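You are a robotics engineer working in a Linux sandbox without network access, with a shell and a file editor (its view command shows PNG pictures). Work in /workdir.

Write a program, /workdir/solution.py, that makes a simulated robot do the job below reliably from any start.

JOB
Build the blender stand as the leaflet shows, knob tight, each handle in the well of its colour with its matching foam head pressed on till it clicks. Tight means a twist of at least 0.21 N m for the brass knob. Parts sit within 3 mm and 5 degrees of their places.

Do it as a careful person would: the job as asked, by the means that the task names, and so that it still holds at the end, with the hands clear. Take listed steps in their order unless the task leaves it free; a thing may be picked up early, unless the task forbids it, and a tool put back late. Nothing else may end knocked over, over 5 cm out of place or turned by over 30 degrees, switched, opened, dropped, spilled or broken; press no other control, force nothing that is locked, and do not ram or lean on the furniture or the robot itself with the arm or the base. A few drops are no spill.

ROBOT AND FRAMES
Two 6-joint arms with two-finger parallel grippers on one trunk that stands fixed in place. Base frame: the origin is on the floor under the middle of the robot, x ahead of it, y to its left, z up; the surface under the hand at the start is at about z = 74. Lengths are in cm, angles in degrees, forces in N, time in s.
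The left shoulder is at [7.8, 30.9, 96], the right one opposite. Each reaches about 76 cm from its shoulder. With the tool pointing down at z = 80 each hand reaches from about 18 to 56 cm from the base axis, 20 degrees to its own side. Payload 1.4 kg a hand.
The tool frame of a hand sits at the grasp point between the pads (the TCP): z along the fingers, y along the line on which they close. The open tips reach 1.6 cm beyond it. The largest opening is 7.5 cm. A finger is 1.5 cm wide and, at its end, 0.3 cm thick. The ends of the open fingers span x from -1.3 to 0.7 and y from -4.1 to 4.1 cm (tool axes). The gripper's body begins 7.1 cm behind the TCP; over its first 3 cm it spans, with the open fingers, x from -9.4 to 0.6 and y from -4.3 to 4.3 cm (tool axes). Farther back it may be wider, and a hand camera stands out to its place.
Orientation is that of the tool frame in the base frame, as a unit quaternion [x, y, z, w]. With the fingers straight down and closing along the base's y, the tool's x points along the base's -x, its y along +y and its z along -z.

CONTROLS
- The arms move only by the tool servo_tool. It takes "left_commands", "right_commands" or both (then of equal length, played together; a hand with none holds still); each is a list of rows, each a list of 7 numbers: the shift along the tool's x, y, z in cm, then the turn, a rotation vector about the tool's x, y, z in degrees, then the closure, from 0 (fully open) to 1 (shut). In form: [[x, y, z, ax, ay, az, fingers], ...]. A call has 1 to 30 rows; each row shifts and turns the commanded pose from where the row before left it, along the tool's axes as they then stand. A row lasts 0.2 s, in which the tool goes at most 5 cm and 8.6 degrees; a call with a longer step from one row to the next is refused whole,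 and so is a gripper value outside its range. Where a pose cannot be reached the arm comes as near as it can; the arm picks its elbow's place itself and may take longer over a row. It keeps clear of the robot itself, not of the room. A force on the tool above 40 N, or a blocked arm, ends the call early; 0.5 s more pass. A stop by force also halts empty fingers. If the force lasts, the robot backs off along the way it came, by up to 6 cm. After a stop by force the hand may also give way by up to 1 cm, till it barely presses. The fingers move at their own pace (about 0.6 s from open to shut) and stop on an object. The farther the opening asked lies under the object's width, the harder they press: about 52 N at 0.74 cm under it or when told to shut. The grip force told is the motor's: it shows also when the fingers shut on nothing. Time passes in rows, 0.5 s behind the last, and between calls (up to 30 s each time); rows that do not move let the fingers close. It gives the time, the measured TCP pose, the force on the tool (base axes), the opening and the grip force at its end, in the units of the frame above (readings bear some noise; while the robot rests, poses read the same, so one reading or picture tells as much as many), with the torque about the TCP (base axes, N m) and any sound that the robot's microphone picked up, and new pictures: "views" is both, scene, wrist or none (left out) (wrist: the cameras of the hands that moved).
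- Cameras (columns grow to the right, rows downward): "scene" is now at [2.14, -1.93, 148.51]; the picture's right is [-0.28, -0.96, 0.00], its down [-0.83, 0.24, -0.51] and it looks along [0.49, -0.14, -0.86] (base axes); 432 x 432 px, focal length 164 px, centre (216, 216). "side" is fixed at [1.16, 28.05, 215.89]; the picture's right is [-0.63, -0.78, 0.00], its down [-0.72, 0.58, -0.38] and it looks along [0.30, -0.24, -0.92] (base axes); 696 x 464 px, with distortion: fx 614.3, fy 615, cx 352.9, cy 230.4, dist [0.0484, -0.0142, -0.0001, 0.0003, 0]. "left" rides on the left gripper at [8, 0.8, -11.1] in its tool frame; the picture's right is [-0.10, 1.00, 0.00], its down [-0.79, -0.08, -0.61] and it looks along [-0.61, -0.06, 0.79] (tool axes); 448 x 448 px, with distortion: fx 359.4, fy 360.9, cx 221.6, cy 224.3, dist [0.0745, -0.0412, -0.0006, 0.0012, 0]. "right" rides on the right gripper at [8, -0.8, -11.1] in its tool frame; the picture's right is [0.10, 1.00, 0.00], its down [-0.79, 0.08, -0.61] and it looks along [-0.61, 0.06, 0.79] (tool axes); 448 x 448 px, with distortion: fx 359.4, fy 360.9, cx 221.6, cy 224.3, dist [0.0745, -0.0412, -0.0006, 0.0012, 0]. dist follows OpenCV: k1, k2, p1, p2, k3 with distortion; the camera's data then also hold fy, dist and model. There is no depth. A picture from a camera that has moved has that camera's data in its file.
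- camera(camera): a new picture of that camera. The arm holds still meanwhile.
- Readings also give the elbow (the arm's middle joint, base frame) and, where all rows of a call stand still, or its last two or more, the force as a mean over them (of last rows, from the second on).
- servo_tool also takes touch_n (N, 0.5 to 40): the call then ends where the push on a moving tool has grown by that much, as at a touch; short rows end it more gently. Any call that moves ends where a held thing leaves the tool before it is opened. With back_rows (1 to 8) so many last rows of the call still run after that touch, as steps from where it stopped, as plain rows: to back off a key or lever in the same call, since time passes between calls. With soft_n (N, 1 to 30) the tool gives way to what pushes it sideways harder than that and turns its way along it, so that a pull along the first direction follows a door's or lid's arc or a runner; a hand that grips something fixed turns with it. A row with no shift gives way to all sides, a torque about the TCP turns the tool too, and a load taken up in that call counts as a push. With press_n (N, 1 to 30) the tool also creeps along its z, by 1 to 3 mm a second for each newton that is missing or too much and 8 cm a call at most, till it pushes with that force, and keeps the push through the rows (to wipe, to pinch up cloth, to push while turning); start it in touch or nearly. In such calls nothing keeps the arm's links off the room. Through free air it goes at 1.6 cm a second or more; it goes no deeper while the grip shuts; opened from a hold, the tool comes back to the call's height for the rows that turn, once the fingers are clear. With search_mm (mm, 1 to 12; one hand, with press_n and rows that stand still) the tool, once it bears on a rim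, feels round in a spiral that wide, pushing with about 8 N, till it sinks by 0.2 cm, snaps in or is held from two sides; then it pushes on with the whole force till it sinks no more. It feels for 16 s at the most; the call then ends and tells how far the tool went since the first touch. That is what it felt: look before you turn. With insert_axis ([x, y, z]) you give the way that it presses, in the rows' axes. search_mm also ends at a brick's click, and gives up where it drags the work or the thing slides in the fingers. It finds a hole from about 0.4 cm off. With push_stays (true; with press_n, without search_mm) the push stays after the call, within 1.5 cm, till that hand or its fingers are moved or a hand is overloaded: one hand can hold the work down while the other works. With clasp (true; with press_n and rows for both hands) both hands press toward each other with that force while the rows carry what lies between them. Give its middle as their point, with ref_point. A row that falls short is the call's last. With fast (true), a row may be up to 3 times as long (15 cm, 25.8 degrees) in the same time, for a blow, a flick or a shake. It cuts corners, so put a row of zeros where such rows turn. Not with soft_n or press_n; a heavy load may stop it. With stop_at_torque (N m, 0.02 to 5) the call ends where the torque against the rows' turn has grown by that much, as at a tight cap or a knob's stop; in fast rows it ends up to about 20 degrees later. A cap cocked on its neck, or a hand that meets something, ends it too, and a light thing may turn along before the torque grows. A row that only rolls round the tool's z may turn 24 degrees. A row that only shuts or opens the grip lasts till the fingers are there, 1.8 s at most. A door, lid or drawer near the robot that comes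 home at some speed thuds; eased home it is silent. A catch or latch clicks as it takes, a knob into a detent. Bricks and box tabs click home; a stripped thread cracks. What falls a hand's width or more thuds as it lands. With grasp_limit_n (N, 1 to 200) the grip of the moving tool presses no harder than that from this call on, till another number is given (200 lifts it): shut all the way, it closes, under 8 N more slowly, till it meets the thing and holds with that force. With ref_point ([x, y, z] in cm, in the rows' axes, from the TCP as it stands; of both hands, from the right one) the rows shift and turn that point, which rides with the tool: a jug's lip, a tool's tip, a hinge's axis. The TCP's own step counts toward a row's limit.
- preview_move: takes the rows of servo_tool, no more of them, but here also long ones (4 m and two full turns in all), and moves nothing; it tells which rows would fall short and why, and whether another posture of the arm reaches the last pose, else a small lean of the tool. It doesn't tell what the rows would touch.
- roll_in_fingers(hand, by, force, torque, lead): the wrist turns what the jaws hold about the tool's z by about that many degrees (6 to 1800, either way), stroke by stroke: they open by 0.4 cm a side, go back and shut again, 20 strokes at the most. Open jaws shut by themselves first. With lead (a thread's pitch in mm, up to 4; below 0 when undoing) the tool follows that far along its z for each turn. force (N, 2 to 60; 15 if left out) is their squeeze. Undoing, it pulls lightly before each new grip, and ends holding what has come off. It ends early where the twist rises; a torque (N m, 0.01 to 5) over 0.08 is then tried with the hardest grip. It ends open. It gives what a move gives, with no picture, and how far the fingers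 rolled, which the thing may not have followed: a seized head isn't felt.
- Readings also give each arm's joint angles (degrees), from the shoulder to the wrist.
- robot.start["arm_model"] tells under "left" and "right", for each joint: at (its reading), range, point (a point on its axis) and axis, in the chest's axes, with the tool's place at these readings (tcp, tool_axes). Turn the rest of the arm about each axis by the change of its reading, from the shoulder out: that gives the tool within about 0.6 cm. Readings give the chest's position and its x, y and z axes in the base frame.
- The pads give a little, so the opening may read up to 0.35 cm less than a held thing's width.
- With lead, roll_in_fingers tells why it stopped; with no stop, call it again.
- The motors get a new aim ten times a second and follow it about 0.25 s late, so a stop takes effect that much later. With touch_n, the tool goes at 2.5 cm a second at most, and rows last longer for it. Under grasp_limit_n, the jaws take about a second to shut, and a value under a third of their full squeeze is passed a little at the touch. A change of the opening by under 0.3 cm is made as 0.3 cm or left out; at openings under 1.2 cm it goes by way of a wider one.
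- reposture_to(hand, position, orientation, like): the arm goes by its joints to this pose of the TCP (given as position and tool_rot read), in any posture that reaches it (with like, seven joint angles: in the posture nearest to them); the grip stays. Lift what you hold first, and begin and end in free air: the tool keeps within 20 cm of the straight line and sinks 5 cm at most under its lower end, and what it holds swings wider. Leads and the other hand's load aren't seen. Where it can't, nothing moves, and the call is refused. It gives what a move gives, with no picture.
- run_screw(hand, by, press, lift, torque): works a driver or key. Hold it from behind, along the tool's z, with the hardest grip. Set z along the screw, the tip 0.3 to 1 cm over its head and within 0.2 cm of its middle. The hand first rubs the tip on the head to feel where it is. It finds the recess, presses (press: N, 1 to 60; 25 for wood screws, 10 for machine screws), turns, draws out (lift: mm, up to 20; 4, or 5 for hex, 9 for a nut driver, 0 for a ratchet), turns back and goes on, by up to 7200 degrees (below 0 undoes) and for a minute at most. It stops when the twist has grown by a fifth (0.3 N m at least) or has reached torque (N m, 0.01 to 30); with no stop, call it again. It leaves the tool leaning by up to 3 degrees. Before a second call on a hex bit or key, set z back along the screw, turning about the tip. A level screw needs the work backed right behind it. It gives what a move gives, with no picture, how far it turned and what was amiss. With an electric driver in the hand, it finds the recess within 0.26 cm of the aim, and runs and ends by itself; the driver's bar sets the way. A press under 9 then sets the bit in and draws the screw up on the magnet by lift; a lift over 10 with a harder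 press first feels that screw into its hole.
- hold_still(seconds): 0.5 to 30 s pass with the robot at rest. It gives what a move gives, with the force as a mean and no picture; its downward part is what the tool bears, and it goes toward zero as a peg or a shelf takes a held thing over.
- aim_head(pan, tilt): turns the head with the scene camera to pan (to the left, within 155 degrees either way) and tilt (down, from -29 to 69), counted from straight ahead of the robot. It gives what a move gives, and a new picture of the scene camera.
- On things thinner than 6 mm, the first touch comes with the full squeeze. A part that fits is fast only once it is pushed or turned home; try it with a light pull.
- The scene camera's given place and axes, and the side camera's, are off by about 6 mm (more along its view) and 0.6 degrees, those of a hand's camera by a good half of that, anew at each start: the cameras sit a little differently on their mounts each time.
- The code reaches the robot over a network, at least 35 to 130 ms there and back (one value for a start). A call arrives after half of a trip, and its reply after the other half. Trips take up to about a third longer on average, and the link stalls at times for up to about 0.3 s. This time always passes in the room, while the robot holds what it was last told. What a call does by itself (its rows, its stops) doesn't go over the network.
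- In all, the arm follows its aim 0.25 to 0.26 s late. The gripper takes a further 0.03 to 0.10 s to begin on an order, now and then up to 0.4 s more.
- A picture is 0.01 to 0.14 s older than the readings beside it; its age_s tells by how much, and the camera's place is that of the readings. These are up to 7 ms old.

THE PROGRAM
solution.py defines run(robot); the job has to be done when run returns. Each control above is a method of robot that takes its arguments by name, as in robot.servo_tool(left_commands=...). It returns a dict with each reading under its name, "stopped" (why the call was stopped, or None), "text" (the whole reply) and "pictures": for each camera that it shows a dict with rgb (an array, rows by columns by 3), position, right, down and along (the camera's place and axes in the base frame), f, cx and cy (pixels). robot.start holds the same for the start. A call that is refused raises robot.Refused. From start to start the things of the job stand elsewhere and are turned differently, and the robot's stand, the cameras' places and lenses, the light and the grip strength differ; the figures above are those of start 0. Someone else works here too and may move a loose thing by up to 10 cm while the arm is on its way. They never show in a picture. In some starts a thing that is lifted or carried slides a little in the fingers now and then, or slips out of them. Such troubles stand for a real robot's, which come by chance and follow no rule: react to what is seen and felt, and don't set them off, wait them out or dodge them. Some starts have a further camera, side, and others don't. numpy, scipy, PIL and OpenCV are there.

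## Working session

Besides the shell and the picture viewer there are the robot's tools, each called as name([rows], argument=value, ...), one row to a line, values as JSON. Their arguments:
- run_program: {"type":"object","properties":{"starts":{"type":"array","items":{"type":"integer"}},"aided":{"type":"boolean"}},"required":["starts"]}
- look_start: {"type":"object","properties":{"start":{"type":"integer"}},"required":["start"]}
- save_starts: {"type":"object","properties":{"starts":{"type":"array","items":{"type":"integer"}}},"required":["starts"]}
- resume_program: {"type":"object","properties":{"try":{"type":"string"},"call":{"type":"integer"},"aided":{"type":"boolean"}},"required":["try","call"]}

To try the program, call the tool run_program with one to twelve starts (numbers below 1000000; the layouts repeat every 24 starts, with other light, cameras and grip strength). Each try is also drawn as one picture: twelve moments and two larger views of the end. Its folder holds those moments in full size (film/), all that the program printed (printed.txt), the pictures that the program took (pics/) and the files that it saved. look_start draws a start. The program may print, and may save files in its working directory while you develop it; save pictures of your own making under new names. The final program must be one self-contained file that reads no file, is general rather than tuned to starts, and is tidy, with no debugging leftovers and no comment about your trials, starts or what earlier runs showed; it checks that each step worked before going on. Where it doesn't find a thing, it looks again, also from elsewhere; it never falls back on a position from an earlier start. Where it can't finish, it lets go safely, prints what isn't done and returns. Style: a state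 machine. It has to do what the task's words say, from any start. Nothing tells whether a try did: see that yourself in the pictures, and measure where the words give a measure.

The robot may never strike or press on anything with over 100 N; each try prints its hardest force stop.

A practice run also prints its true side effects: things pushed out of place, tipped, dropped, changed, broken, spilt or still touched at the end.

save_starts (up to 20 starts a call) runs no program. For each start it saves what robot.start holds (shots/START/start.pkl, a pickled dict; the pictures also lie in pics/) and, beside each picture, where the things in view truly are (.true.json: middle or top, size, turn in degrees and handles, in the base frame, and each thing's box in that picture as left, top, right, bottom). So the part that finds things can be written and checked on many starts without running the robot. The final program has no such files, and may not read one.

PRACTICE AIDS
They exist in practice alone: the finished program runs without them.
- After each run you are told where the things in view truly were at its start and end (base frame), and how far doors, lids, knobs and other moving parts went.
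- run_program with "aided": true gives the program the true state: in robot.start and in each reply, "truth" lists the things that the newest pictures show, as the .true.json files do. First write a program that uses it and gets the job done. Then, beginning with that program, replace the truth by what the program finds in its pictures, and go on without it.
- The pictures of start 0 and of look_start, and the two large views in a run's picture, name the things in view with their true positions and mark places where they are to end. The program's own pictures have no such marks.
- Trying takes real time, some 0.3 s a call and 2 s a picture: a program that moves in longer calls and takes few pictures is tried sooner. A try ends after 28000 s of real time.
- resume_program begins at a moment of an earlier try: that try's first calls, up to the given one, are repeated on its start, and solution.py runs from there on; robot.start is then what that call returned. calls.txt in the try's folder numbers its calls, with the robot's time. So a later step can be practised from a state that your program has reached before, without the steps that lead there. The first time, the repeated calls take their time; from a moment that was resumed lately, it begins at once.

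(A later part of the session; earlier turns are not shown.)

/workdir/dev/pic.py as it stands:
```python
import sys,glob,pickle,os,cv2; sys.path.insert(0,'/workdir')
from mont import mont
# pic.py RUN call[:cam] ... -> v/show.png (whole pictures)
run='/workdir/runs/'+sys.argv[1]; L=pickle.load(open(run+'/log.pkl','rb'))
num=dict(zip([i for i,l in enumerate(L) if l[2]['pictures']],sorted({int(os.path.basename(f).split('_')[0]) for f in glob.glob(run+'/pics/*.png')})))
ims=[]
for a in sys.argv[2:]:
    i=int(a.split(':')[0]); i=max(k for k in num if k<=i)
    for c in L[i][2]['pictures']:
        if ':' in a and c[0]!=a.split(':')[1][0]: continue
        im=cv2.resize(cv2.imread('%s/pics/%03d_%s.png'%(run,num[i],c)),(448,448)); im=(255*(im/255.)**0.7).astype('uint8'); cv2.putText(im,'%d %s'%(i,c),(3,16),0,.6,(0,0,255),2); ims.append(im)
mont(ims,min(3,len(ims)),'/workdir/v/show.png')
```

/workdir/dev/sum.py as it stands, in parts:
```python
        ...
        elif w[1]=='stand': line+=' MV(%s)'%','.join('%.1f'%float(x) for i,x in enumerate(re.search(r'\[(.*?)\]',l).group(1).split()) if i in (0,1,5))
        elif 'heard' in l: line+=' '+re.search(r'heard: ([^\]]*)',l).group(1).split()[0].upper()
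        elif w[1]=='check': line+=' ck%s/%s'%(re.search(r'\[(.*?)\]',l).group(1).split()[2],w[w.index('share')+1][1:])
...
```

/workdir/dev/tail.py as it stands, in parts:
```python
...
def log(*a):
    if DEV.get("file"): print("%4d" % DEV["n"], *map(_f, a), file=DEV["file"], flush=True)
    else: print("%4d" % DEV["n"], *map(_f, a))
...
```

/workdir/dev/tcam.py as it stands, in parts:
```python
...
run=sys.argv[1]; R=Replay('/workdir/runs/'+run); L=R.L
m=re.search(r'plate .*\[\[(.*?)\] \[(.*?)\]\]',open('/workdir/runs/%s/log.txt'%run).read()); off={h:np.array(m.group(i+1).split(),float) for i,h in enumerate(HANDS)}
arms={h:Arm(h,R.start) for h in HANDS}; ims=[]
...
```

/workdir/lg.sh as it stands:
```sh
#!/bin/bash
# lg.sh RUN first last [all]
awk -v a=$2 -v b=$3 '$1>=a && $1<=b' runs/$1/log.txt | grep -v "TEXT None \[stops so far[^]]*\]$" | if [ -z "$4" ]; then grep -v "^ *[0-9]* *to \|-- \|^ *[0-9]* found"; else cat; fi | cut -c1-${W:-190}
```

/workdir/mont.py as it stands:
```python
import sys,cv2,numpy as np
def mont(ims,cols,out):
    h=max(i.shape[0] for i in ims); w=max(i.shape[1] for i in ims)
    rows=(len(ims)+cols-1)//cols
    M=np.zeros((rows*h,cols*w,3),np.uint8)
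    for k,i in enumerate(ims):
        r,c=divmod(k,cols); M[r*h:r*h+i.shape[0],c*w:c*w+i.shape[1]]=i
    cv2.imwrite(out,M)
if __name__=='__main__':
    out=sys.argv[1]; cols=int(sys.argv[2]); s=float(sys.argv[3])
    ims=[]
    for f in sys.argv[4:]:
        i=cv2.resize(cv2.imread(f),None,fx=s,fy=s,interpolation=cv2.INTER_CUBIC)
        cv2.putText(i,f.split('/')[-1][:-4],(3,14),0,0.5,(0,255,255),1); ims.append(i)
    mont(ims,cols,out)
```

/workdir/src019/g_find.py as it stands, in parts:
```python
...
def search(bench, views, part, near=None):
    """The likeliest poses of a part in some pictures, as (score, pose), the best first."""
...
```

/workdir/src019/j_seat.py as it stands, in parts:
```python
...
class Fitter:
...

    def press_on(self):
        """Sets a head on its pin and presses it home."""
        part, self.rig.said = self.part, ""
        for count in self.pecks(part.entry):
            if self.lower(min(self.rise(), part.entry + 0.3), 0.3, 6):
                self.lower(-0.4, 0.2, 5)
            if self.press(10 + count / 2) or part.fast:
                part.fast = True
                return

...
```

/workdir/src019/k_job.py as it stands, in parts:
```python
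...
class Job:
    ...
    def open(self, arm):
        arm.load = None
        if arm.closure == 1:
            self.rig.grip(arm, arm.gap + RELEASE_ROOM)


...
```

View /workdir/v/show.png

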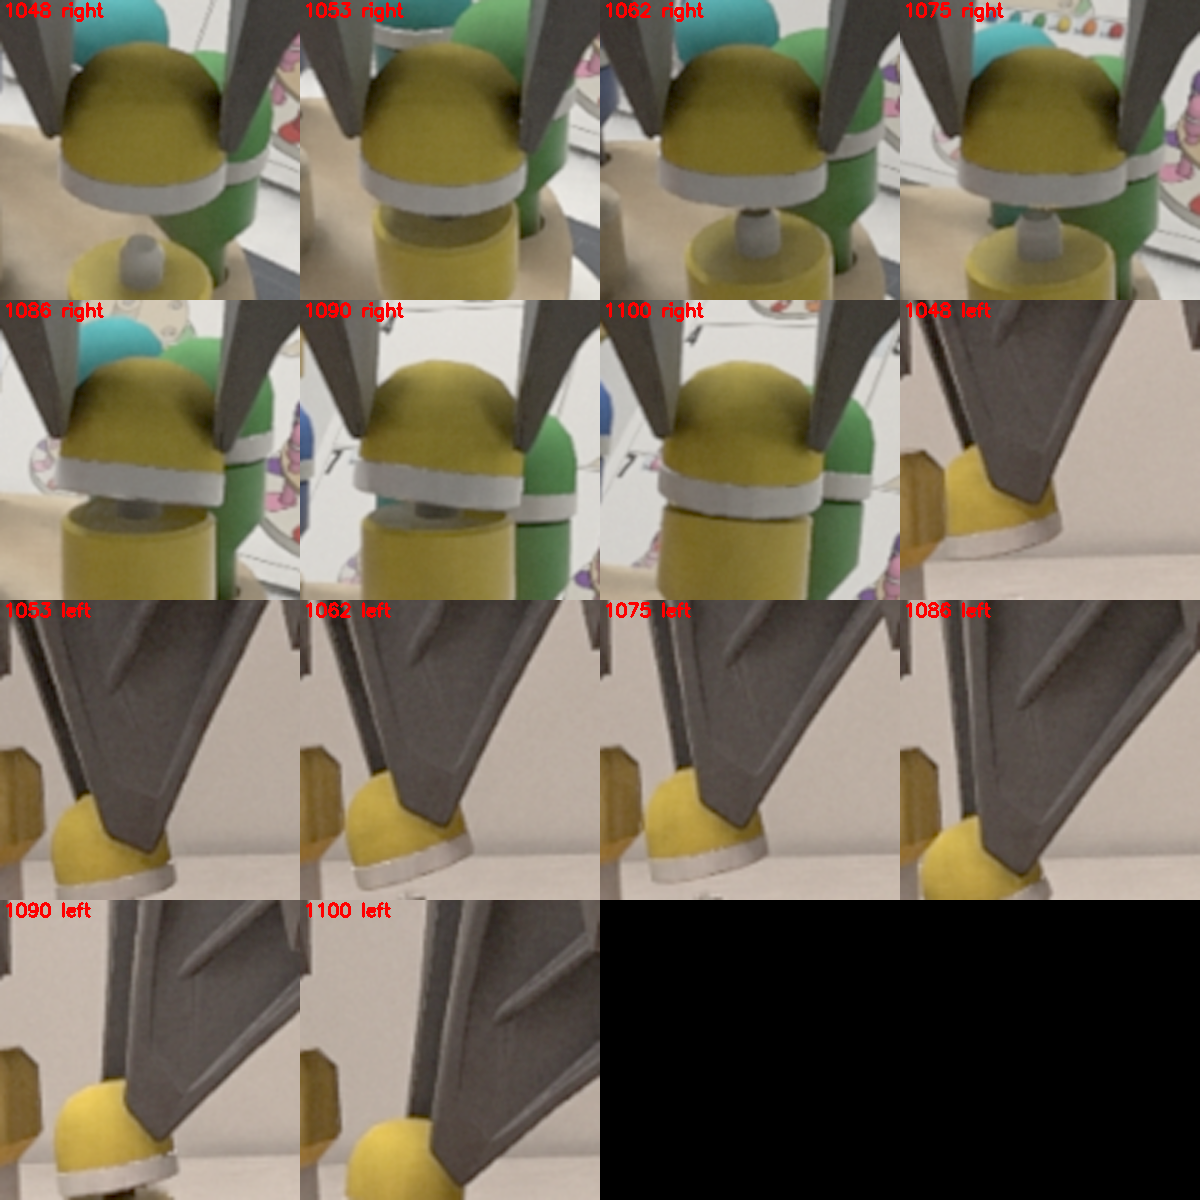

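```bash
cd /workdir && cat > dev/heads.py <<'EOF'
import sys,re,glob
# heads.py RUN... : per press attempt one line
import numpy as np
def vec(l,k=0): return np.array([float(x) for x in re.findall(r'\[([^\]]*)\]',l)[k].split()])
for run in sys.argv[1:]:
    on=False; print('==',run)
    for l in open('/workdir/runs/%s/log.txt'%run):
        w=l.split()
        if len(w)<2: continue
        if w[1]=='put': ang=vec(l,1); tilt=float(w[-1]); yaw=ang[0]*(1 if hand=='left' else 1)
        if w[1]=='pick': hand=w[2]
        if w[1]=='--':
            if on: print(line)
            on=w[2]=='press_on'
            if on: line='%4s %-7s %s t%.0f '%(w[0],w[3],hand[0],tilt); c,s=np.cos(np.radians(yaw)),np.sin(np.radians(yaw)); R=np.array([[c,s],[-s,c]])
        if not on: continue
        if w[1]=='PECK': print(line); line='      P%s          '%w[2]; up=True
        if w[1]=='to' and float(w[2])<1.0:
            d=R@vec(l)[:2]; F=vec(l,1); line+=' %.1f(%+.0f,%+.0f|%.0f)'%(float(w[-1]),d[0]*10,d[1]*10,F[2])
        if w[1]=='press':
            d=R@vec(l)[:2]; F=vec(l,1); line+=' p%s:%.2f(%+.0f,%+.0f|%.0f)'%(w[2],float(w[-1]),d[0]*10,d[1]*10,F[2])
        if 'heard' in l: line+=' '+re.search(r'heard: ([^\]]*)',l).group(1).split()[0].upper()
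        if w[1]=='sight:': line+=' S'+str(vec(l)[:5].round(1)).replace('  ',' ')
EOF
python dev/heads.py 019_start48 019_start50 019_start58 | cut -c1-280
```

```text
== 019_start48
 922 teal    r t25  0.8(-0,+0|-0) 0.5(+0,-1|2) 0.4(+0,-1|1) 0.5(+1,-1|5) p4:0.28(-0,-1|7) p8:0.11(+1,-0|8) SNAP p12:-0.05(-0,-0|7)
 992 blue    l t27  1.0(-0,+0|-0) 0.8(-0,+0|1) 0.8(+4,-0|-0) 0.5(+4,+0|3) 0.5(+4,+1|5) p4:0.37(+3,+1|5) p8:0.23(+2,+0|6) SNAP p12:-0.02(-0,-0|8)
1029 green   r t17  0.9(+1,-1|-1) 0.7(+0,+0|2) 0.6(+1,-0|4) 0.6(+1,-0|5) p4:0.40(+1,-0|5) p8:0.35(+0,-1|6) SNAP p12:0.24(+1,-1|10)
1071 yellow  r t62  0.9(+0,+0|4) 0.9(-1,+0|4) 0.8(-3,+0|4) 0.8(-3,+1|5) p4:0.78(-3,+1|7) p8:0.73(-3,-0|9) p12:0.67(-2,-1|11)
      P1           S[ 0.  0. -0.1 0.4 -0. ] 0.9(+0,-0|3) 0.8(-0,+0|4) 0.7(-1,+1|4) 0.8(-2,+1|5) 0.7(-2,+1|5) p4:0.68(-2,+1|9) p8:0.67(-2,+1|11)
      P2           S[-0. -0.  0. -0.1 0.1] 0.9(-0,+1|3) 0.8(-1,+1|3) 0.7(-2,+1|4) 0.7(-4,+1|5) 0.7(-4,+2|6) p4:0.68(-5,+1|9) p8:0.64(-4,+1|10) p12:0.51(-3,+0|9) p16:0.44(-3,-0|14) S[0.1 0. 0.6 0.1 1.6]
      P3           S[-0.1 -0.1 -0.6 -0.6 -3. ] 0.9(+2,-1|4) 0.8(+1,-1|4) 0.7(+1,-0|4) 0.7(+0,+1|4) 0.6(-1,+2|4) 0.6(-1,+2|5) p4:0.48(-1,+1|6) p8:0.31(-0,+0|8) p12:0.18(+1,+0|10) SNAP p16:-0.19(+4,-2|10)
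1150 purple  l t13  0.6(-0,-0|1) 0.6(+0,-0|2) 0.4(+1,+0|5) 0.4(+1,+0|6) p4:0.20(+1,+0|5) SNAP p8:-0.04(-0,-1|8)
1185 pink    r t19  0.9(+1,-0|-0) 0.8(-0,-0|0) 0.6(+0,-1|2) 0.6(-0,-2|4) 0.5(-1,-3|6) p4:0.34(-1,-3|7) SNAP p8:0.07(-1,-2|7)
1225 orange  l t44  0.9(+0,+1|1) 0.8(-0,-0|3) 0.7(+1,-1|3) 0.7(+2,-1|4) 0.6(+2,-1|5) 0.5(+3,-1|5) p4:0.51(+3,-2|8) p8:0.27(+1,-1|9) SNAP p12:-0.07(+1,-0|8)
1266 red     l t18  0.7(+0,-1|0) 0.7(+1,-0|-1) 0.5(+1,+1|2) 0.4(+2,-1|4) 0.4(+2,+0|5) p4:0.11(+2,-0|5) p8:0.01(+1,-1|8) SNAP p12:-0.14(+1,-1|11)
== 019_start50
 914 teal    r t34  1.1(+1,-0|2) 0.8(-0,-0|1) 0.7(+1,+0|-0) 0.6(+1,+1|2) 0.6(+2,+1|4) 0.5(+3,+1|7) p4:0.27(+2,+1|6) SNAP p8:-0.01(+1,+0|8)
 953 green   r t30  0.9(-1,-0|-0) 0.8(-1,-1|-1) 0.7(-0,-1|3) 0.6(-0,-2|5) 0.5(+0,-2|6) p4:0.35(+0,-1|7) p8:0.25(+1,-1|9) SNAP p12:0.13(+1,-1|11)
 992 blue    l t33  0.8(-1,+1|-0) 0.6(+1,-1|1) 0.6(+2,-1|-0) 0.6(+2,-2|4) 0.4(+3,-1|3) 0.4(+3,-1|6) p4:0.26(+3,-1|6) p8:0.11(+3,-1|9) SNAP p12:-0.16(+1,-0|10)
1030 yellow  r t21  0.9(-0,-1|-0) 0.8(+1,+0|3) 0.8(+1,+1|6) p4:0.75(+2,+0|5) p8:0.78(+2,-0|9) p12:0.80(+2,+0|14)
      P1           S[ 0.1 -0. -0. -0.2 -1.2] 1.0(+0,-0|0) 0.8(+0,+0|-1) 0.8(-0,+1|2) 0.5(+3,+3|4) 0.5(+3,+2|5) 0.4(+4,+2|7) p4:0.37(+4,+2|7) p8:0.21(+3,+1|8) SNAP p12:0.07(+3,+1|9)
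1080 purple  r t36  0.7(-1,-0|1) 0.7(+1,+0|2) 0.8(+2,+1|7) p4:0.74(+2,+1|9) p8:0.66(+2,+0|10)
      P1           S[ 0.1 -0. -0.1 -0.2 -0.1] 0.9(-1,-1|-1) 0.9(+2,+2|-0) 0.6(-0,+0|2) 0.5(+1,+1|2) 0.5(+2,+1|4) 0.4(+3,+2|6) p4:0.12(+2,+2|6) SNAP p8:-0.09(+2,+0|9)
1128 orange  r t19  0.9(+0,+1|-1) 0.9(+1,-2|3) 0.8(+0,-2|4) 0.8(+0,-2|7) p4:0.83(+0,-2|11)
      P1           S[ 0.  0.1 -0. -1.7 -3.1] 0.8(-1,-0|-1) 0.6(-0,-1|2) 0.6(-0,-2|3) 0.4(+1,-3|5) p4:0.36(+0,-2|7) SNAP p8:0.18(+0,-1|8)
1176 pink    r t23  0.9(-2,+0|0) 0.8(+1,-0|3) 0.7(+1,-0|5) 0.7(+1,-1|7) p4:0.72(+1,-0|9) p8:0.66(+1,+0|11)
      P1           S[ 0.  0. -0.  0.8 -1.7] 0.8(-1,+1|2) 0.7(+1,-2|4) 0.7(+1,-2|7) p4:0.57(+1,-2|5) p8:0.60(+1,-3|10) p12:0.67(+1,-2|15)
      P2           S[ 0. -0.  0.1 0.4 -0.3] 1.1(+1,-1|1) 0.8(+1,-0|2) 0.7(+2,-1|3) 0.7(+2,-2|3) 0.6(+2,-3|6) p4:0.40(+2,-2|7) p8:0.30(+1,-2|7) SNAP p12:0.06(+1,-1|7)
1238 red     r t17  0.9(+1,-1|-1) 0.6(+1,-1|3) 0.6(+2,-1|3) 0.6(+2,-1|6) p4:0.45(+2,-0|8) p8:0.36(+2,+0|7) SNAP p12:0.18(+2,-0|7)
== 019_start58
 867 teal    r t56  0.8(+0,-0|-0) 0.7(-1,-1|2) 0.7(-1,-1|3) 0.6(+0,-2|4) 0.6(-1,-2|5) 0.6(-0,-3|6) p4:0.31(+0,-2|7) p8:0.06(+1,-2|9) p12:-0.06(+0,-2|12) p16:-0.19(+1,-1|13) S[-0.2 -0.2 0.6 -2.6 -0.4] SNAP p20:0.24(+1,-0|16)
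 912 blue    l t23  0.9(-1,-2|1) 0.9(+1,-1|3) 0.9(+1,-1|6) p4:0.88(+1,-2|9) p8:0.82(+1,-2|9) p12:0.84(+0,-2|12)
      P1           S[-0.1 -0. -0.1 -1.1 -0.1] 0.9(-1,+0|-1) 0.8(+2,-1|5) 0.7(+3,-1|1) 0.6(+3,-1|3) 0.8(+3,-1|10) p4:0.75(+3,-0|13)
      P2           S[ 0.3 0.2 0.1 0.6 -2.4] 0.9(+1,-1|2) 0.7(+3,-1|3) 0.6(+4,-2|2) 0.6(+4,-3|6) p4:0.48(+4,-2|8) p8:0.34(+3,-1|6) SNAP p12:0.22(+3,-1|10)
 971 green   r t38  1.0(+1,+0|3) 0.8(+0,+0|2) 0.7(+1,+0|2) 0.7(+2,-0|3) 0.5(+2,-1|4) 0.5(+3,-1|4) 0.4(+2,-1|8) p4:0.25(+3,-0|8) SNAP p8:0.04(+2,+0|11)
1012 purple  r t56  0.7(-0,-0|-1) 0.6(+1,-1|0) 0.5(+3,+0|1) 0.5(+3,+0|4) 0.4(+3,-1|5) 0.4(+4,-1|5) 0.3(+4,-2|6) p4:0.19(+4,-1|8) SNAP p8:-0.14(+2,-2|10)
1053 yellow  r t28  0.8(+1,-0|1) 0.7(+3,-0|4) 0.7(+5,+1|7) p4:0.58(+5,+0|9) p8:0.55(+5,+0|12)
      P1           S[-0.1 0. -0. -2.2 6.6] 0.9(+0,-1|0) 0.9(+2,-1|0) 0.6(+1,-1|3) 0.6(+2,-1|4) 0.6(+4,-1|5) p4:0.53(+4,-1|8) p8:0.47(+4,-1|10) p12:0.47(+3,-2|14)
      P2           S[ 0. -0.2 -0. -0.6 3. ] 1.0(+1,-0|1) 0.9(+1,-1|3) 0.5(+2,-0|2) 0.5(+3,-0|1) 0.5(+4,-1|4) 0.5(+4,-1|6) p4:0.33(+4,-1|6) p8:0.25(+3,-1|10) p12:0.23(+3,-1|14) S[ 0. -0.  0.2 -5.2 10. ]
      P3           S[-0.1 0.1 -0.4 3.2 4.1] 0.1(-1,+1|-1) -0.0(-1,-0|2) -0.1(-0,+1|4) -0.3(-1,-1|4) p4:-0.45(-1,+0|5) p8:-0.54(-1,-1|7) p12:-0.72(-3,-1|8) p16:-0.79(-4,-2|12) p20:-0.86(-5,-3|15) S[ 0.4  0.2  0.7  3.8 -10.2] p24:0.39(-1,-2|17) SNAP
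1319 pink    l t30  1.0(+0,+0|-1) 0.9(+1,-0|1) 0.7(-0,-1|2) 0.6(+1,-1|4) 0.6(+2,-2|5) 0.5(+3,-2|6) p4:0.34(+2,-2|9) SNAP p8:0.11(+1,-1|9)
1359 orange  r t29  0.9(-0,-1|0) 0.8(+1,-0|4) 0.8(+2,-0|3) 0.8(+3,+0|9) p4:0.79(+2,-0|12)
      P1           S[ 0.1 -0.1 -0.2 0.1 -0.3] 0.8(-2,-1|2) 0.6(-1,-1|1) 0.7(+2,-1|5) p4:0.63(+2,+0|7) p8:0.59(+2,-0|10) p12:0.57(+1,-1|11)
      P2           S[-0. -0.  0.1 0.9 0.7] 0.8(-0,-1|1) 0.8(+1,-1|2) 0.7(+2,-1|3) 0.6(+4,-1|3) 0.5(+4,-1|5) 0.5(+5,-1|7) p4:0.26(+4,-1|8) SNAP p8:0.07(+3,-0|9)
1418 red     l t22  0.9(+1,+0|2) 0.6(+2,-0|3) 0.6(+2,+0|5) p4:0.50(+2,+0|4) p8:0.41(+1,+0|6) p12:0.33(+0,+0|7) SNAP p16:0.14(-2,+0|9)
```

```bash
cd /workdir && python dev/heads.py 019_start51 | cut -c1-330 | head -24; W=200 ./lg.sh 019_start51 830 895 all | grep -v "  to [0-9].*F \[.* [-0-9]\.[0-9]*\] T" | head -70;  W=200 ./lg.sh 019_start51 1012 1042
```

```text
== 019_start51
 859 teal    l t56  0.8(+0,+2|-2) 0.6(-2,-0|1) 0.7(+1,-1|2) 0.6(-0,-1|4) 0.5(-1,-2|4) 0.4(+0,-2|5) 0.4(+0,-2|6) p4:0.18(+0,-2|8) p8:0.08(-0,-1|10) p12:-0.07(-1,-1|13) S[ 0. -0.2 0.6 -2.7 2.1] p16:0.37(-0,+1|15) p20:0.30(-0,+1|17) p24:0.05(-2,+3|19) p28:-0.00(-2,+3|22) p32:-0.51(-2,+5|24) p36:-0.73(-3,+6|26) p40:-0.80(-3,+7|29) p
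 900 teal    l t62  p4:3.90(+2,-5|9) p8:3.80(+1,-5|11)
      P1           S[ 0.1 0.1 0.1 1. -1.1] p4:4.03(+1,-4|9) p8:3.83(+1,-3|11)
      P2           S[-0. -0.1 0. -0.  0.1] p4:3.86(+1,-4|11) p8:3.75(+2,-3|14)
      P3           S[-0.  0.  0.2 0.1 -0.4] p4:3.93(-0,-2|10) p8:3.87(+0,-2|14)
      P4           S[-0. -0.1 -0.2 0.2 0.3] p4:3.75(+1,-4|10) p8:3.62(+3,-4|12) p12:3.58(+2,-3|15)
      P5           S[-0. -0.  0.1 0.4 0.1] p4:3.80(+0,-3|11) p8:3.73(-0,-4|13)
      P6           S[-0.1 -0.1 0. -0.5 -0. ] p4:4.00(-1,-4|11) p8:3.91(+1,-4|13) p12:3.83(+1,-3|15)
      P7           S[ 0. -0.  0.1 -0.1 0.1] p4:4.05(+1,-4|12) p8:3.95(+2,-5|14)
      P8           S[-0.  0.1 -0.3 0.2 -0.1] p4:3.54(+0,-1|11) p8:3.50(+0,-1|14)
      P9           S[ 0. -0.1 0.2 -0.4 -0.2] p4:3.64(+1,-6|13) p8:3.53(+1,-6|14) p12:3.30(+1,-4|17)
      P10           S[-0. -0. -0. -0.2 -0.2] p4:3.52(-4,-3|13) p8:3.47(-4,-3|15) p12:3.39(-4,-3|17)
1063 blue    r t31  1.1(+1,+1|0) 0.9(+2,-0|2) 0.8(+2,-0|-1) 0.6(+1,-0|4) 0.5(+2,-0|4) 0.5(+3,-0|6) p4:0.30(+2,-1|8) p8:0.22(+1,-1|7) SNAP p12:-0.01(+0,+1|10)
1103 green   r t23  0.8(+0,-0|1) 0.6(+0,-0|4) 0.6(+1,-1|5) p4:0.34(+0,-0|2) p8:0.31(+0,+0|7) p12:0.26(+0,+0|8) SNAP p16:0.06(-1,-0|9)
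1141 yellow  r t21  1.1(-0,-1|-1) 0.9(-0,-0|-0) 0.9(+1,-1|5) p4:0.91(+1,-1|9) p8:0.85(+1,-0|10) p12:0.84(+1,-0|12)
      P1           S[-0.1 -0.2 -0.2 -0.7 0.7] 0.9(+1,-1|0) 0.7(+1,-0|1) 0.7(+1,-0|3) 0.5(+1,-2|4) 0.5(+2,-2|5) p4:0.40(+1,-2|7) p8:0.25(+1,-1|8) SNAP p12:0.10(+1,-1|10)
1194 purple  l t28  1.1(+0,-0|0) 0.9(-1,-0|2) 0.7(+2,-1|3) 0.6(+3,-1|2) 0.6(+3,-1|5) 0.5(+3,-1|7) p4:0.35(+3,-2|8) SNAP p8:0.15(+1,-1|8)
1233 orange  r t18  0.9(-1,-1|-1) 0.8(-0,-0|2) 0.7(-0,-0|5) p4:0.79(-0,-0|11)
      P1           S[-0.1 -0.1 -0. -0.7 -3.7] 0.9(-1,+1|2) 0.7(+1,-0|1) 0.6(+1,-1|4) 0.5(+1,-0|5) p4:0.39(+1,-1|7) p8:0.31(+1,-1|6) p12:0.30(+1,-0|9) SNAP p16:0.12(+0,-1|12)
1280 pink    r t24  0.9(-1,-1|0) 0.8(+0,-1|-0) 0.7(+1,-2|3) 0.6(+2,-2|5) 0.5(+2,-2|5) 0.4(+3,-3|6) p4:0.33(+2,-3|7) SNAP p8:0.09(+2,-3|9)
1319 red     r t23  0.8(+0,+0|2) 0.7(+1,-0|3) 0.6(+1,-1|2) 0.6(+1,-0|5) p4:0.43(+1,-0|6) p8:0.43(+1,-1|9) SNAP p12:0.17(+1,-1|9)
1503 teal    r t29  0.6(+2,-2|2) 0.6(+2,+0|4) 0.4(+2,+0|1) 0.4(+3,+1|4) 0.2(+3,+1|7) p4:0.03(+3,+1|5) p8:0.03(+2,+1|9) SNAP p12:-0.21(+2,+1|12)
 830 -- check red handle
 831 check red handle [0.06 0.01 -0.12] slope 1.25 yaw -29.96 share 0.76 95 sz 0.01 [0.10 0.10]
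 831 -- choose red handle
 831 -- locate teal head
 836 inspect teal head [29.61 -25.53 74.89] slope 29.41 yaw 0.71 share 0.84 119 like 0.86 [29.76 29.41 32.00 39.13 36.17 155.34 155.97] [1.68 1.70 1.63 1.64 1.65 1.19 1.18]
 836 -- plan teal head
 836 -- approach teal head
 836 pick left cost 4.40 angles [-63.23 63.74 61.81 25.99 27.18 74.25] tilt 38.55
 841 hover [0.49 -0.26 0.35] share 0.90 73
 841 -- descend teal head
 845 -- grasp teal head
 847 grasp: miss [-0.11 -0.04 -0.00 0.15 -0.35 -0.05] gap 2.62 of 2.79 force [1.12 -1.28 3.27] moved [-0.18 0.03 0.16 0.04 -1.09 0.24] sag [0.12 0.73 -0.70 -0.18 0.09 -0.29]
 848 -- heft teal head
 849   slid? [0.74 0.41 -0.07 2.13 -0.13 -1.17] 0.36 17 was 0.57 21
 849   slid? [1.09 0.82 -0.10 -2.76 1.98 -0.82] 0.28 15 was 0.57 21
 849 held [0.12 -0.15 -0.00 0.47 -0.48 -0.27] share 0.57 21 gap 2.62
 849 -- carry teal head
 849 put True [57.55 -7.02 83.94] slope 0.00 angles [-27.67 59.18 58.47 16.66 37.63 31.16] tilt 56.41
 850 -- align teal head
 850 observer 138.12 [-12.24 -21.19 11.41]
 852    to 2.35 [-0.21 -0.11 -0.11 0.05 0.26 -0.27] F [11.90 -5.26 -1.25] T [0.07 0.06 -0.06] rise 2.24
 853    to 2.05 [-0.04 -0.11 0.04 -0.05 0.30 -0.18] F [9.75 -4.41 -0.47] T [0.01 0.04 -0.05] rise 2.09
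 854   handle [0.01 -0.04 -0.21 -0.56 -0.19] 0.77 57
 854   sight: change [-0.25 0.08 -0.05 -0.54 -0.09 0.40] share 0.84 65 at [-0.32 -0.05 2.26 -0.59 0.21 0.22] [0.10 0.10]
 855    to 1.98 [0.06 -0.15 0.12 -0.22 -0.09 -0.00] F [-12.02 4.87 -0.24] T [-0.03 -0.01 0.10] rise 2.09
 859   handle [-0.00 -0.04 -0.15 -0.33 -0.10] 0.81 51
 859   sight: change [0.07 0.06 0.19 5.68 -6.76 -0.21] share 0.75 65 at [0.13 0.15 1.16 5.73 -6.72 -0.32] [0.10 0.10]
 859 -- press_on teal head
 860    to 0.95 [0.08 0.14 -0.19 0.23 -0.03 -0.14] F [9.74 -4.38 -2.31] T [0.11 -0.01 0.05] rise 0.76
 864    to -0.01 [-0.13 -0.14 0.47 -0.78 0.29 -0.21] F [-7.11 3.54 3.82] T [0.05 0.03 -0.04] rise 0.50
 865    to -0.21 [-0.09 -0.18 0.57 -1.14 0.18 -0.17] F [-5.04 2.58 4.90] T [0.01 0.05 0.04] rise 0.43
 866    to -0.40 [-0.06 -0.19 0.69 -1.27 0.36 -0.37] F [-5.66 3.01 6.05] T [0.05 0.06 -0.02] rise 0.38
 867    press 4 [-0.06 -0.16 0.05 -1.31 0.43 -0.37] F [-5.48 2.74 7.97] gap 2.62 rise 0.18
 868    press 8 [-0.10 -0.11 -0.10 -1.40 0.65 -0.62] F [0.74 -0.08 10.04] gap 2.62 rise 0.08
 869    press 12 [-0.10 -0.05 -0.31 -1.04 0.68 -0.62] F [-4.03 2.67 12.83] gap 2.62 rise -0.07
 870   handle [-0.05 -0.07 -0.08 0.04 2.07] 0.90 27
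 870   sight: change [0.04 -0.25 0.60 -2.72 2.12 0.10] share 0.85 55 at [-0.02 -0.01 0.24 -3.81 2.84 -0.60] [0.10 0.10]
 871    press 16 [0.03 0.06 0.09 -3.40 2.85 -0.58] F [-3.20 1.81 14.99] gap 2.62 rise 0.37
 872    press 20 [0.03 0.10 -0.04 -3.11 2.86 -0.53] F [-2.46 1.79 17.23] gap 2.62 rise 0.30
 873    press 24 [-0.08 0.35 -0.33 -2.73 2.91 -0.64] F [0.76 0.84 19.21] gap 2.62 rise 0.05
 874    press 28 [-0.06 0.37 -0.45 -2.12 2.96 -0.60] F [-0.86 1.96 22.46] gap 2.62 rise -0.00
 875    press 32 [0.05 0.59 -1.00 -1.56 2.95 -0.48] F [0.92 1.52 24.13] gap 2.62 rise -0.51
 876    press 36 [0.03 0.65 -1.25 -1.12 2.92 -0.42] F [-1.45 2.67 25.63] gap 2.62 rise -0.73
 877    press 40 [0.08 0.73 -1.40 -0.79 2.95 -0.19] F [-1.09 2.67 29.22] gap 2.62 rise -0.80
 878    press 44 [0.04 0.81 -1.49 -0.76 2.90 -0.15] F [4.46 0.27 32.00] gap 2.62 rise -0.83
 879   stand sought 0.25 48 [1.36 4.38] [[0.09 18 [3.54 11.21 0.01 -0.00 0.00 6.84]]]
 879   handle [-0.02 -0.06 -0.07 1.01 0.91] 0.71 24
 879   slid? [1.02 1.05 -1.02 0.00 0.00 0.00] 0.00 0 was 0.00 0
 879   slid? [0.76 0.79 -1.20 -5.65 5.67 0.18] 0.00 0 was 0.00 0
 879 PRINT Trouble: the teal head isn't in the hand as it should be.
 879 -- recover teal head
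 880    TEXT None [heard: snap]
 880 -- heft teal head
 881   slid? [0.90 0.94 -0.88 1.08 0.35 -0.19] 0.74 43 was 0.65 26
 881   slid? [0.81 0.81 -0.85 -0.43 1.42 -0.07] 0.69 42 was 0.74 43
 881 held [0.90 0.94 -0.88 1.08 0.35 -0.19] share 0.74 43 gap 2.62
 881 -- carry teal head
 881 put True [57.55 -7.02 83.94] slope 0.00 angles [-26.63 62.10 55.91 13.91 45.33 32.20] tilt 61.98
 883 -- align teal head
 883 observer 99.85 [-25.68 -6.88 4.69]
 889    to 2.65 [-0.20 -0.72 1.21 -3.32 0.40 -1.19] F [1.66 1.25 10.34] T [0.10 0.08 0.07] rise 4.04
 890    to 2.35 [-0.18 -0.81 1.47 -3.62 0.38 -1.22] F [-1.87 3.11 11.72] T [0.11 0.11 0.04] rise 4.03
 891    to 2.05 [-0.20 -0.93 1.75 -4.21 0.45 -1.39] F [-1.09 2.55 12.32] T [0.16 0.11 0.03] rise 4.03
 892   handle [-0.03 -0.04 0.01 1.21 -0.85] 0.41 33
 892   sight: change [-0.15 -0.01 0.28 -0.33 0.84 0.26] share 0.70 52 at [-0.11 -1.01 4.08 -4.62 1.28 -1.16] [0.10 0.10]
1014    press 4 [-0.48 -0.10 3.29 -1.47 0.80 -0.98] F [1.26 -0.51 12.65] gap 2.60 rise 3.52
1015    press 8 [-0.51 -0.11 3.19 -1.60 0.77 -1.00] F [2.38 -1.24 14.81] gap 2.60 rise 3.47
1016    press 12 [-0.44 -0.09 3.05 -1.23 0.73 -0.89] F [-2.46 1.02 17.35] gap 2.60 rise 3.39
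1017 PRINT Trouble: the teal head doesn't go into its place.
1018 put False [33.32 -1.67 74.93] slope 5.00 angles [-48.73 34.80 143.10 -54.10 1.35 0.18] tilt 56.21
1020    TEXT None [heard: pop, thud]
1023    TEXT stopped in row 4 (left hand): the force on the tool passed its limit at 42 N (the readings are from after the stop); the commanded pose is now the measured one [stopped in row 4 (left han
1023 PRINT Trouble: the left arm was stopped (stopped in row 4 (left hand): the force on the tool passed its limit at 42 N (the readings are from after the stop); the commanded pose is now the measure
1025 put False [33.32 -1.67 74.93] slope 5.00 angles [-48.73 34.80 143.10 -54.10 1.35 0.18] tilt 56.21
1041 inspect blue head [35.60 -14.29 74.93] slope 5.71 yaw 0.06 share 0.76 120 like 0.91 [0.00 5.71 0.00 45.49 143.40 144.57 162.45] [1.62 1.67 1.63 1.53 1.13 1.12 1.12]
1041 pick right cost 0.66 angles [32.22 19.05 145.46 -18.45 11.17 13.31] tilt 35.52
```

```bash
cd /workdir && python dev/pic.py 019_start58 1107 1110 1115 1137 1184 1188 1200 1440 1448 >/dev/null; W=200 ./lg.sh 019_start58 1150 1295 | grep -v "seek\|slid" | head -60
```

```text
1150 PRINT Trouble: the yellow handle isn't in the hand as it should be.
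1152 PRINT Trouble: the yellow handle isn't in the hand as it should be.
1153 put False [33.40 9.47 74.80] slope 0.00 angles [54.02 32.29 102.54 11.66 -3.10 0.88] tilt 33.64
1174 inspect yellow handle [31.68 8.86 76.00] slope 89.93 yaw -61.87 share 0.41 53 like 0.50 [2.80 25.47 0.00 41.81 89.93] [0.64 0.77 0.75 0.67 0.91]
1184 inspect yellow handle [41.67 9.83 75.55] slope 81.29 yaw -43.17 share 0.81 117 like 0.82 [81.29 83.82 9.24 53.55 83.90] [1.63 1.61 0.86 1.05 1.61]
1184 pick right cost 3.92 angles [55.56 38.07 109.83 -2.33 16.92 43.56] tilt 37.89
1188 hover [-0.34 -0.21 0.15] share 0.55 46
1194    TEXT None [heard: pop]
1194 grasp: miss [0.06 0.14 -0.06 -0.14 -0.13 0.15] gap 2.42 of 2.50 force [-1.30 -1.59 1.95] moved [-0.02 0.05 -0.01 -0.07 -0.09 -0.12] sag [-0.18 -0.03 -0.23 0.02 -0.32 -0.21]
1196 held [-0.01 -0.22 -0.04 -1.44 -0.82 -0.16] share 0.41 24 gap 2.42
1196 put True [51.30 1.76 76.16] slope 0.00 angles [18.67 60.58 65.39 41.94 -44.59 104.75] tilt 45.86
1198 observer -75.80 [-24.47 0.00 11.41]
1203   stand moved [-0.16 0.29 -0.00 -0.00 0.00 0.64] 0.85 236
1203   sight: change [-0.23 0.01 -0.21 -0.39 -1.23 -0.30] share 0.66 78 at [0.02 -0.01 5.67 -0.49 -1.24 -0.89] [0.10 0.10]
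1207   sight: change [-0.13 0.26 -0.14 3.20 -1.56 0.08] share 0.56 64 at [-0.15 0.20 4.75 3.32 -1.51 0.26] [0.10 0.10]
1215   PECK 1
1218   sight: change [0.18 -0.12 -0.02 -0.12 0.62 0.54] share 0.63 79 at [0.22 -0.16 5.07 -0.37 0.37 0.55] [0.10 0.10]
1243 check yellow handle [-0.10 0.08 -0.11] slope 1.46 yaw 10.02 share 0.53 49 sz 0.03 [0.10 0.10]
1255 inspect yellow head [50.88 0.16 75.65] slope 2.44 yaw 0.00 share 1.00 10 like 0.79 [2.44 35.36 4.75] [1.79 1.72 1.31]
1259 inspect yellow head [54.57 3.05 82.57] slope 120.73 yaw -50.02 share 0.19 13 like 0.15 [0.00 15.34 0.00 46.76 90.00 120.73 166.39] [0.00 0.17 0.11 0.29 0.24 0.34 0.20]
1292 inspect yellow head [50.93 -0.06 75.54] slope 11.02 yaw -0.14 share 0.39 9 like 0.83 [10.83 11.02 17.89 35.58 81.12 151.73 170.14] [0.85 1.22 1.01 1.13 0.91 0.90 0.85]
1292 PRINT Trouble: the yellow head is nowhere to be seen.
```

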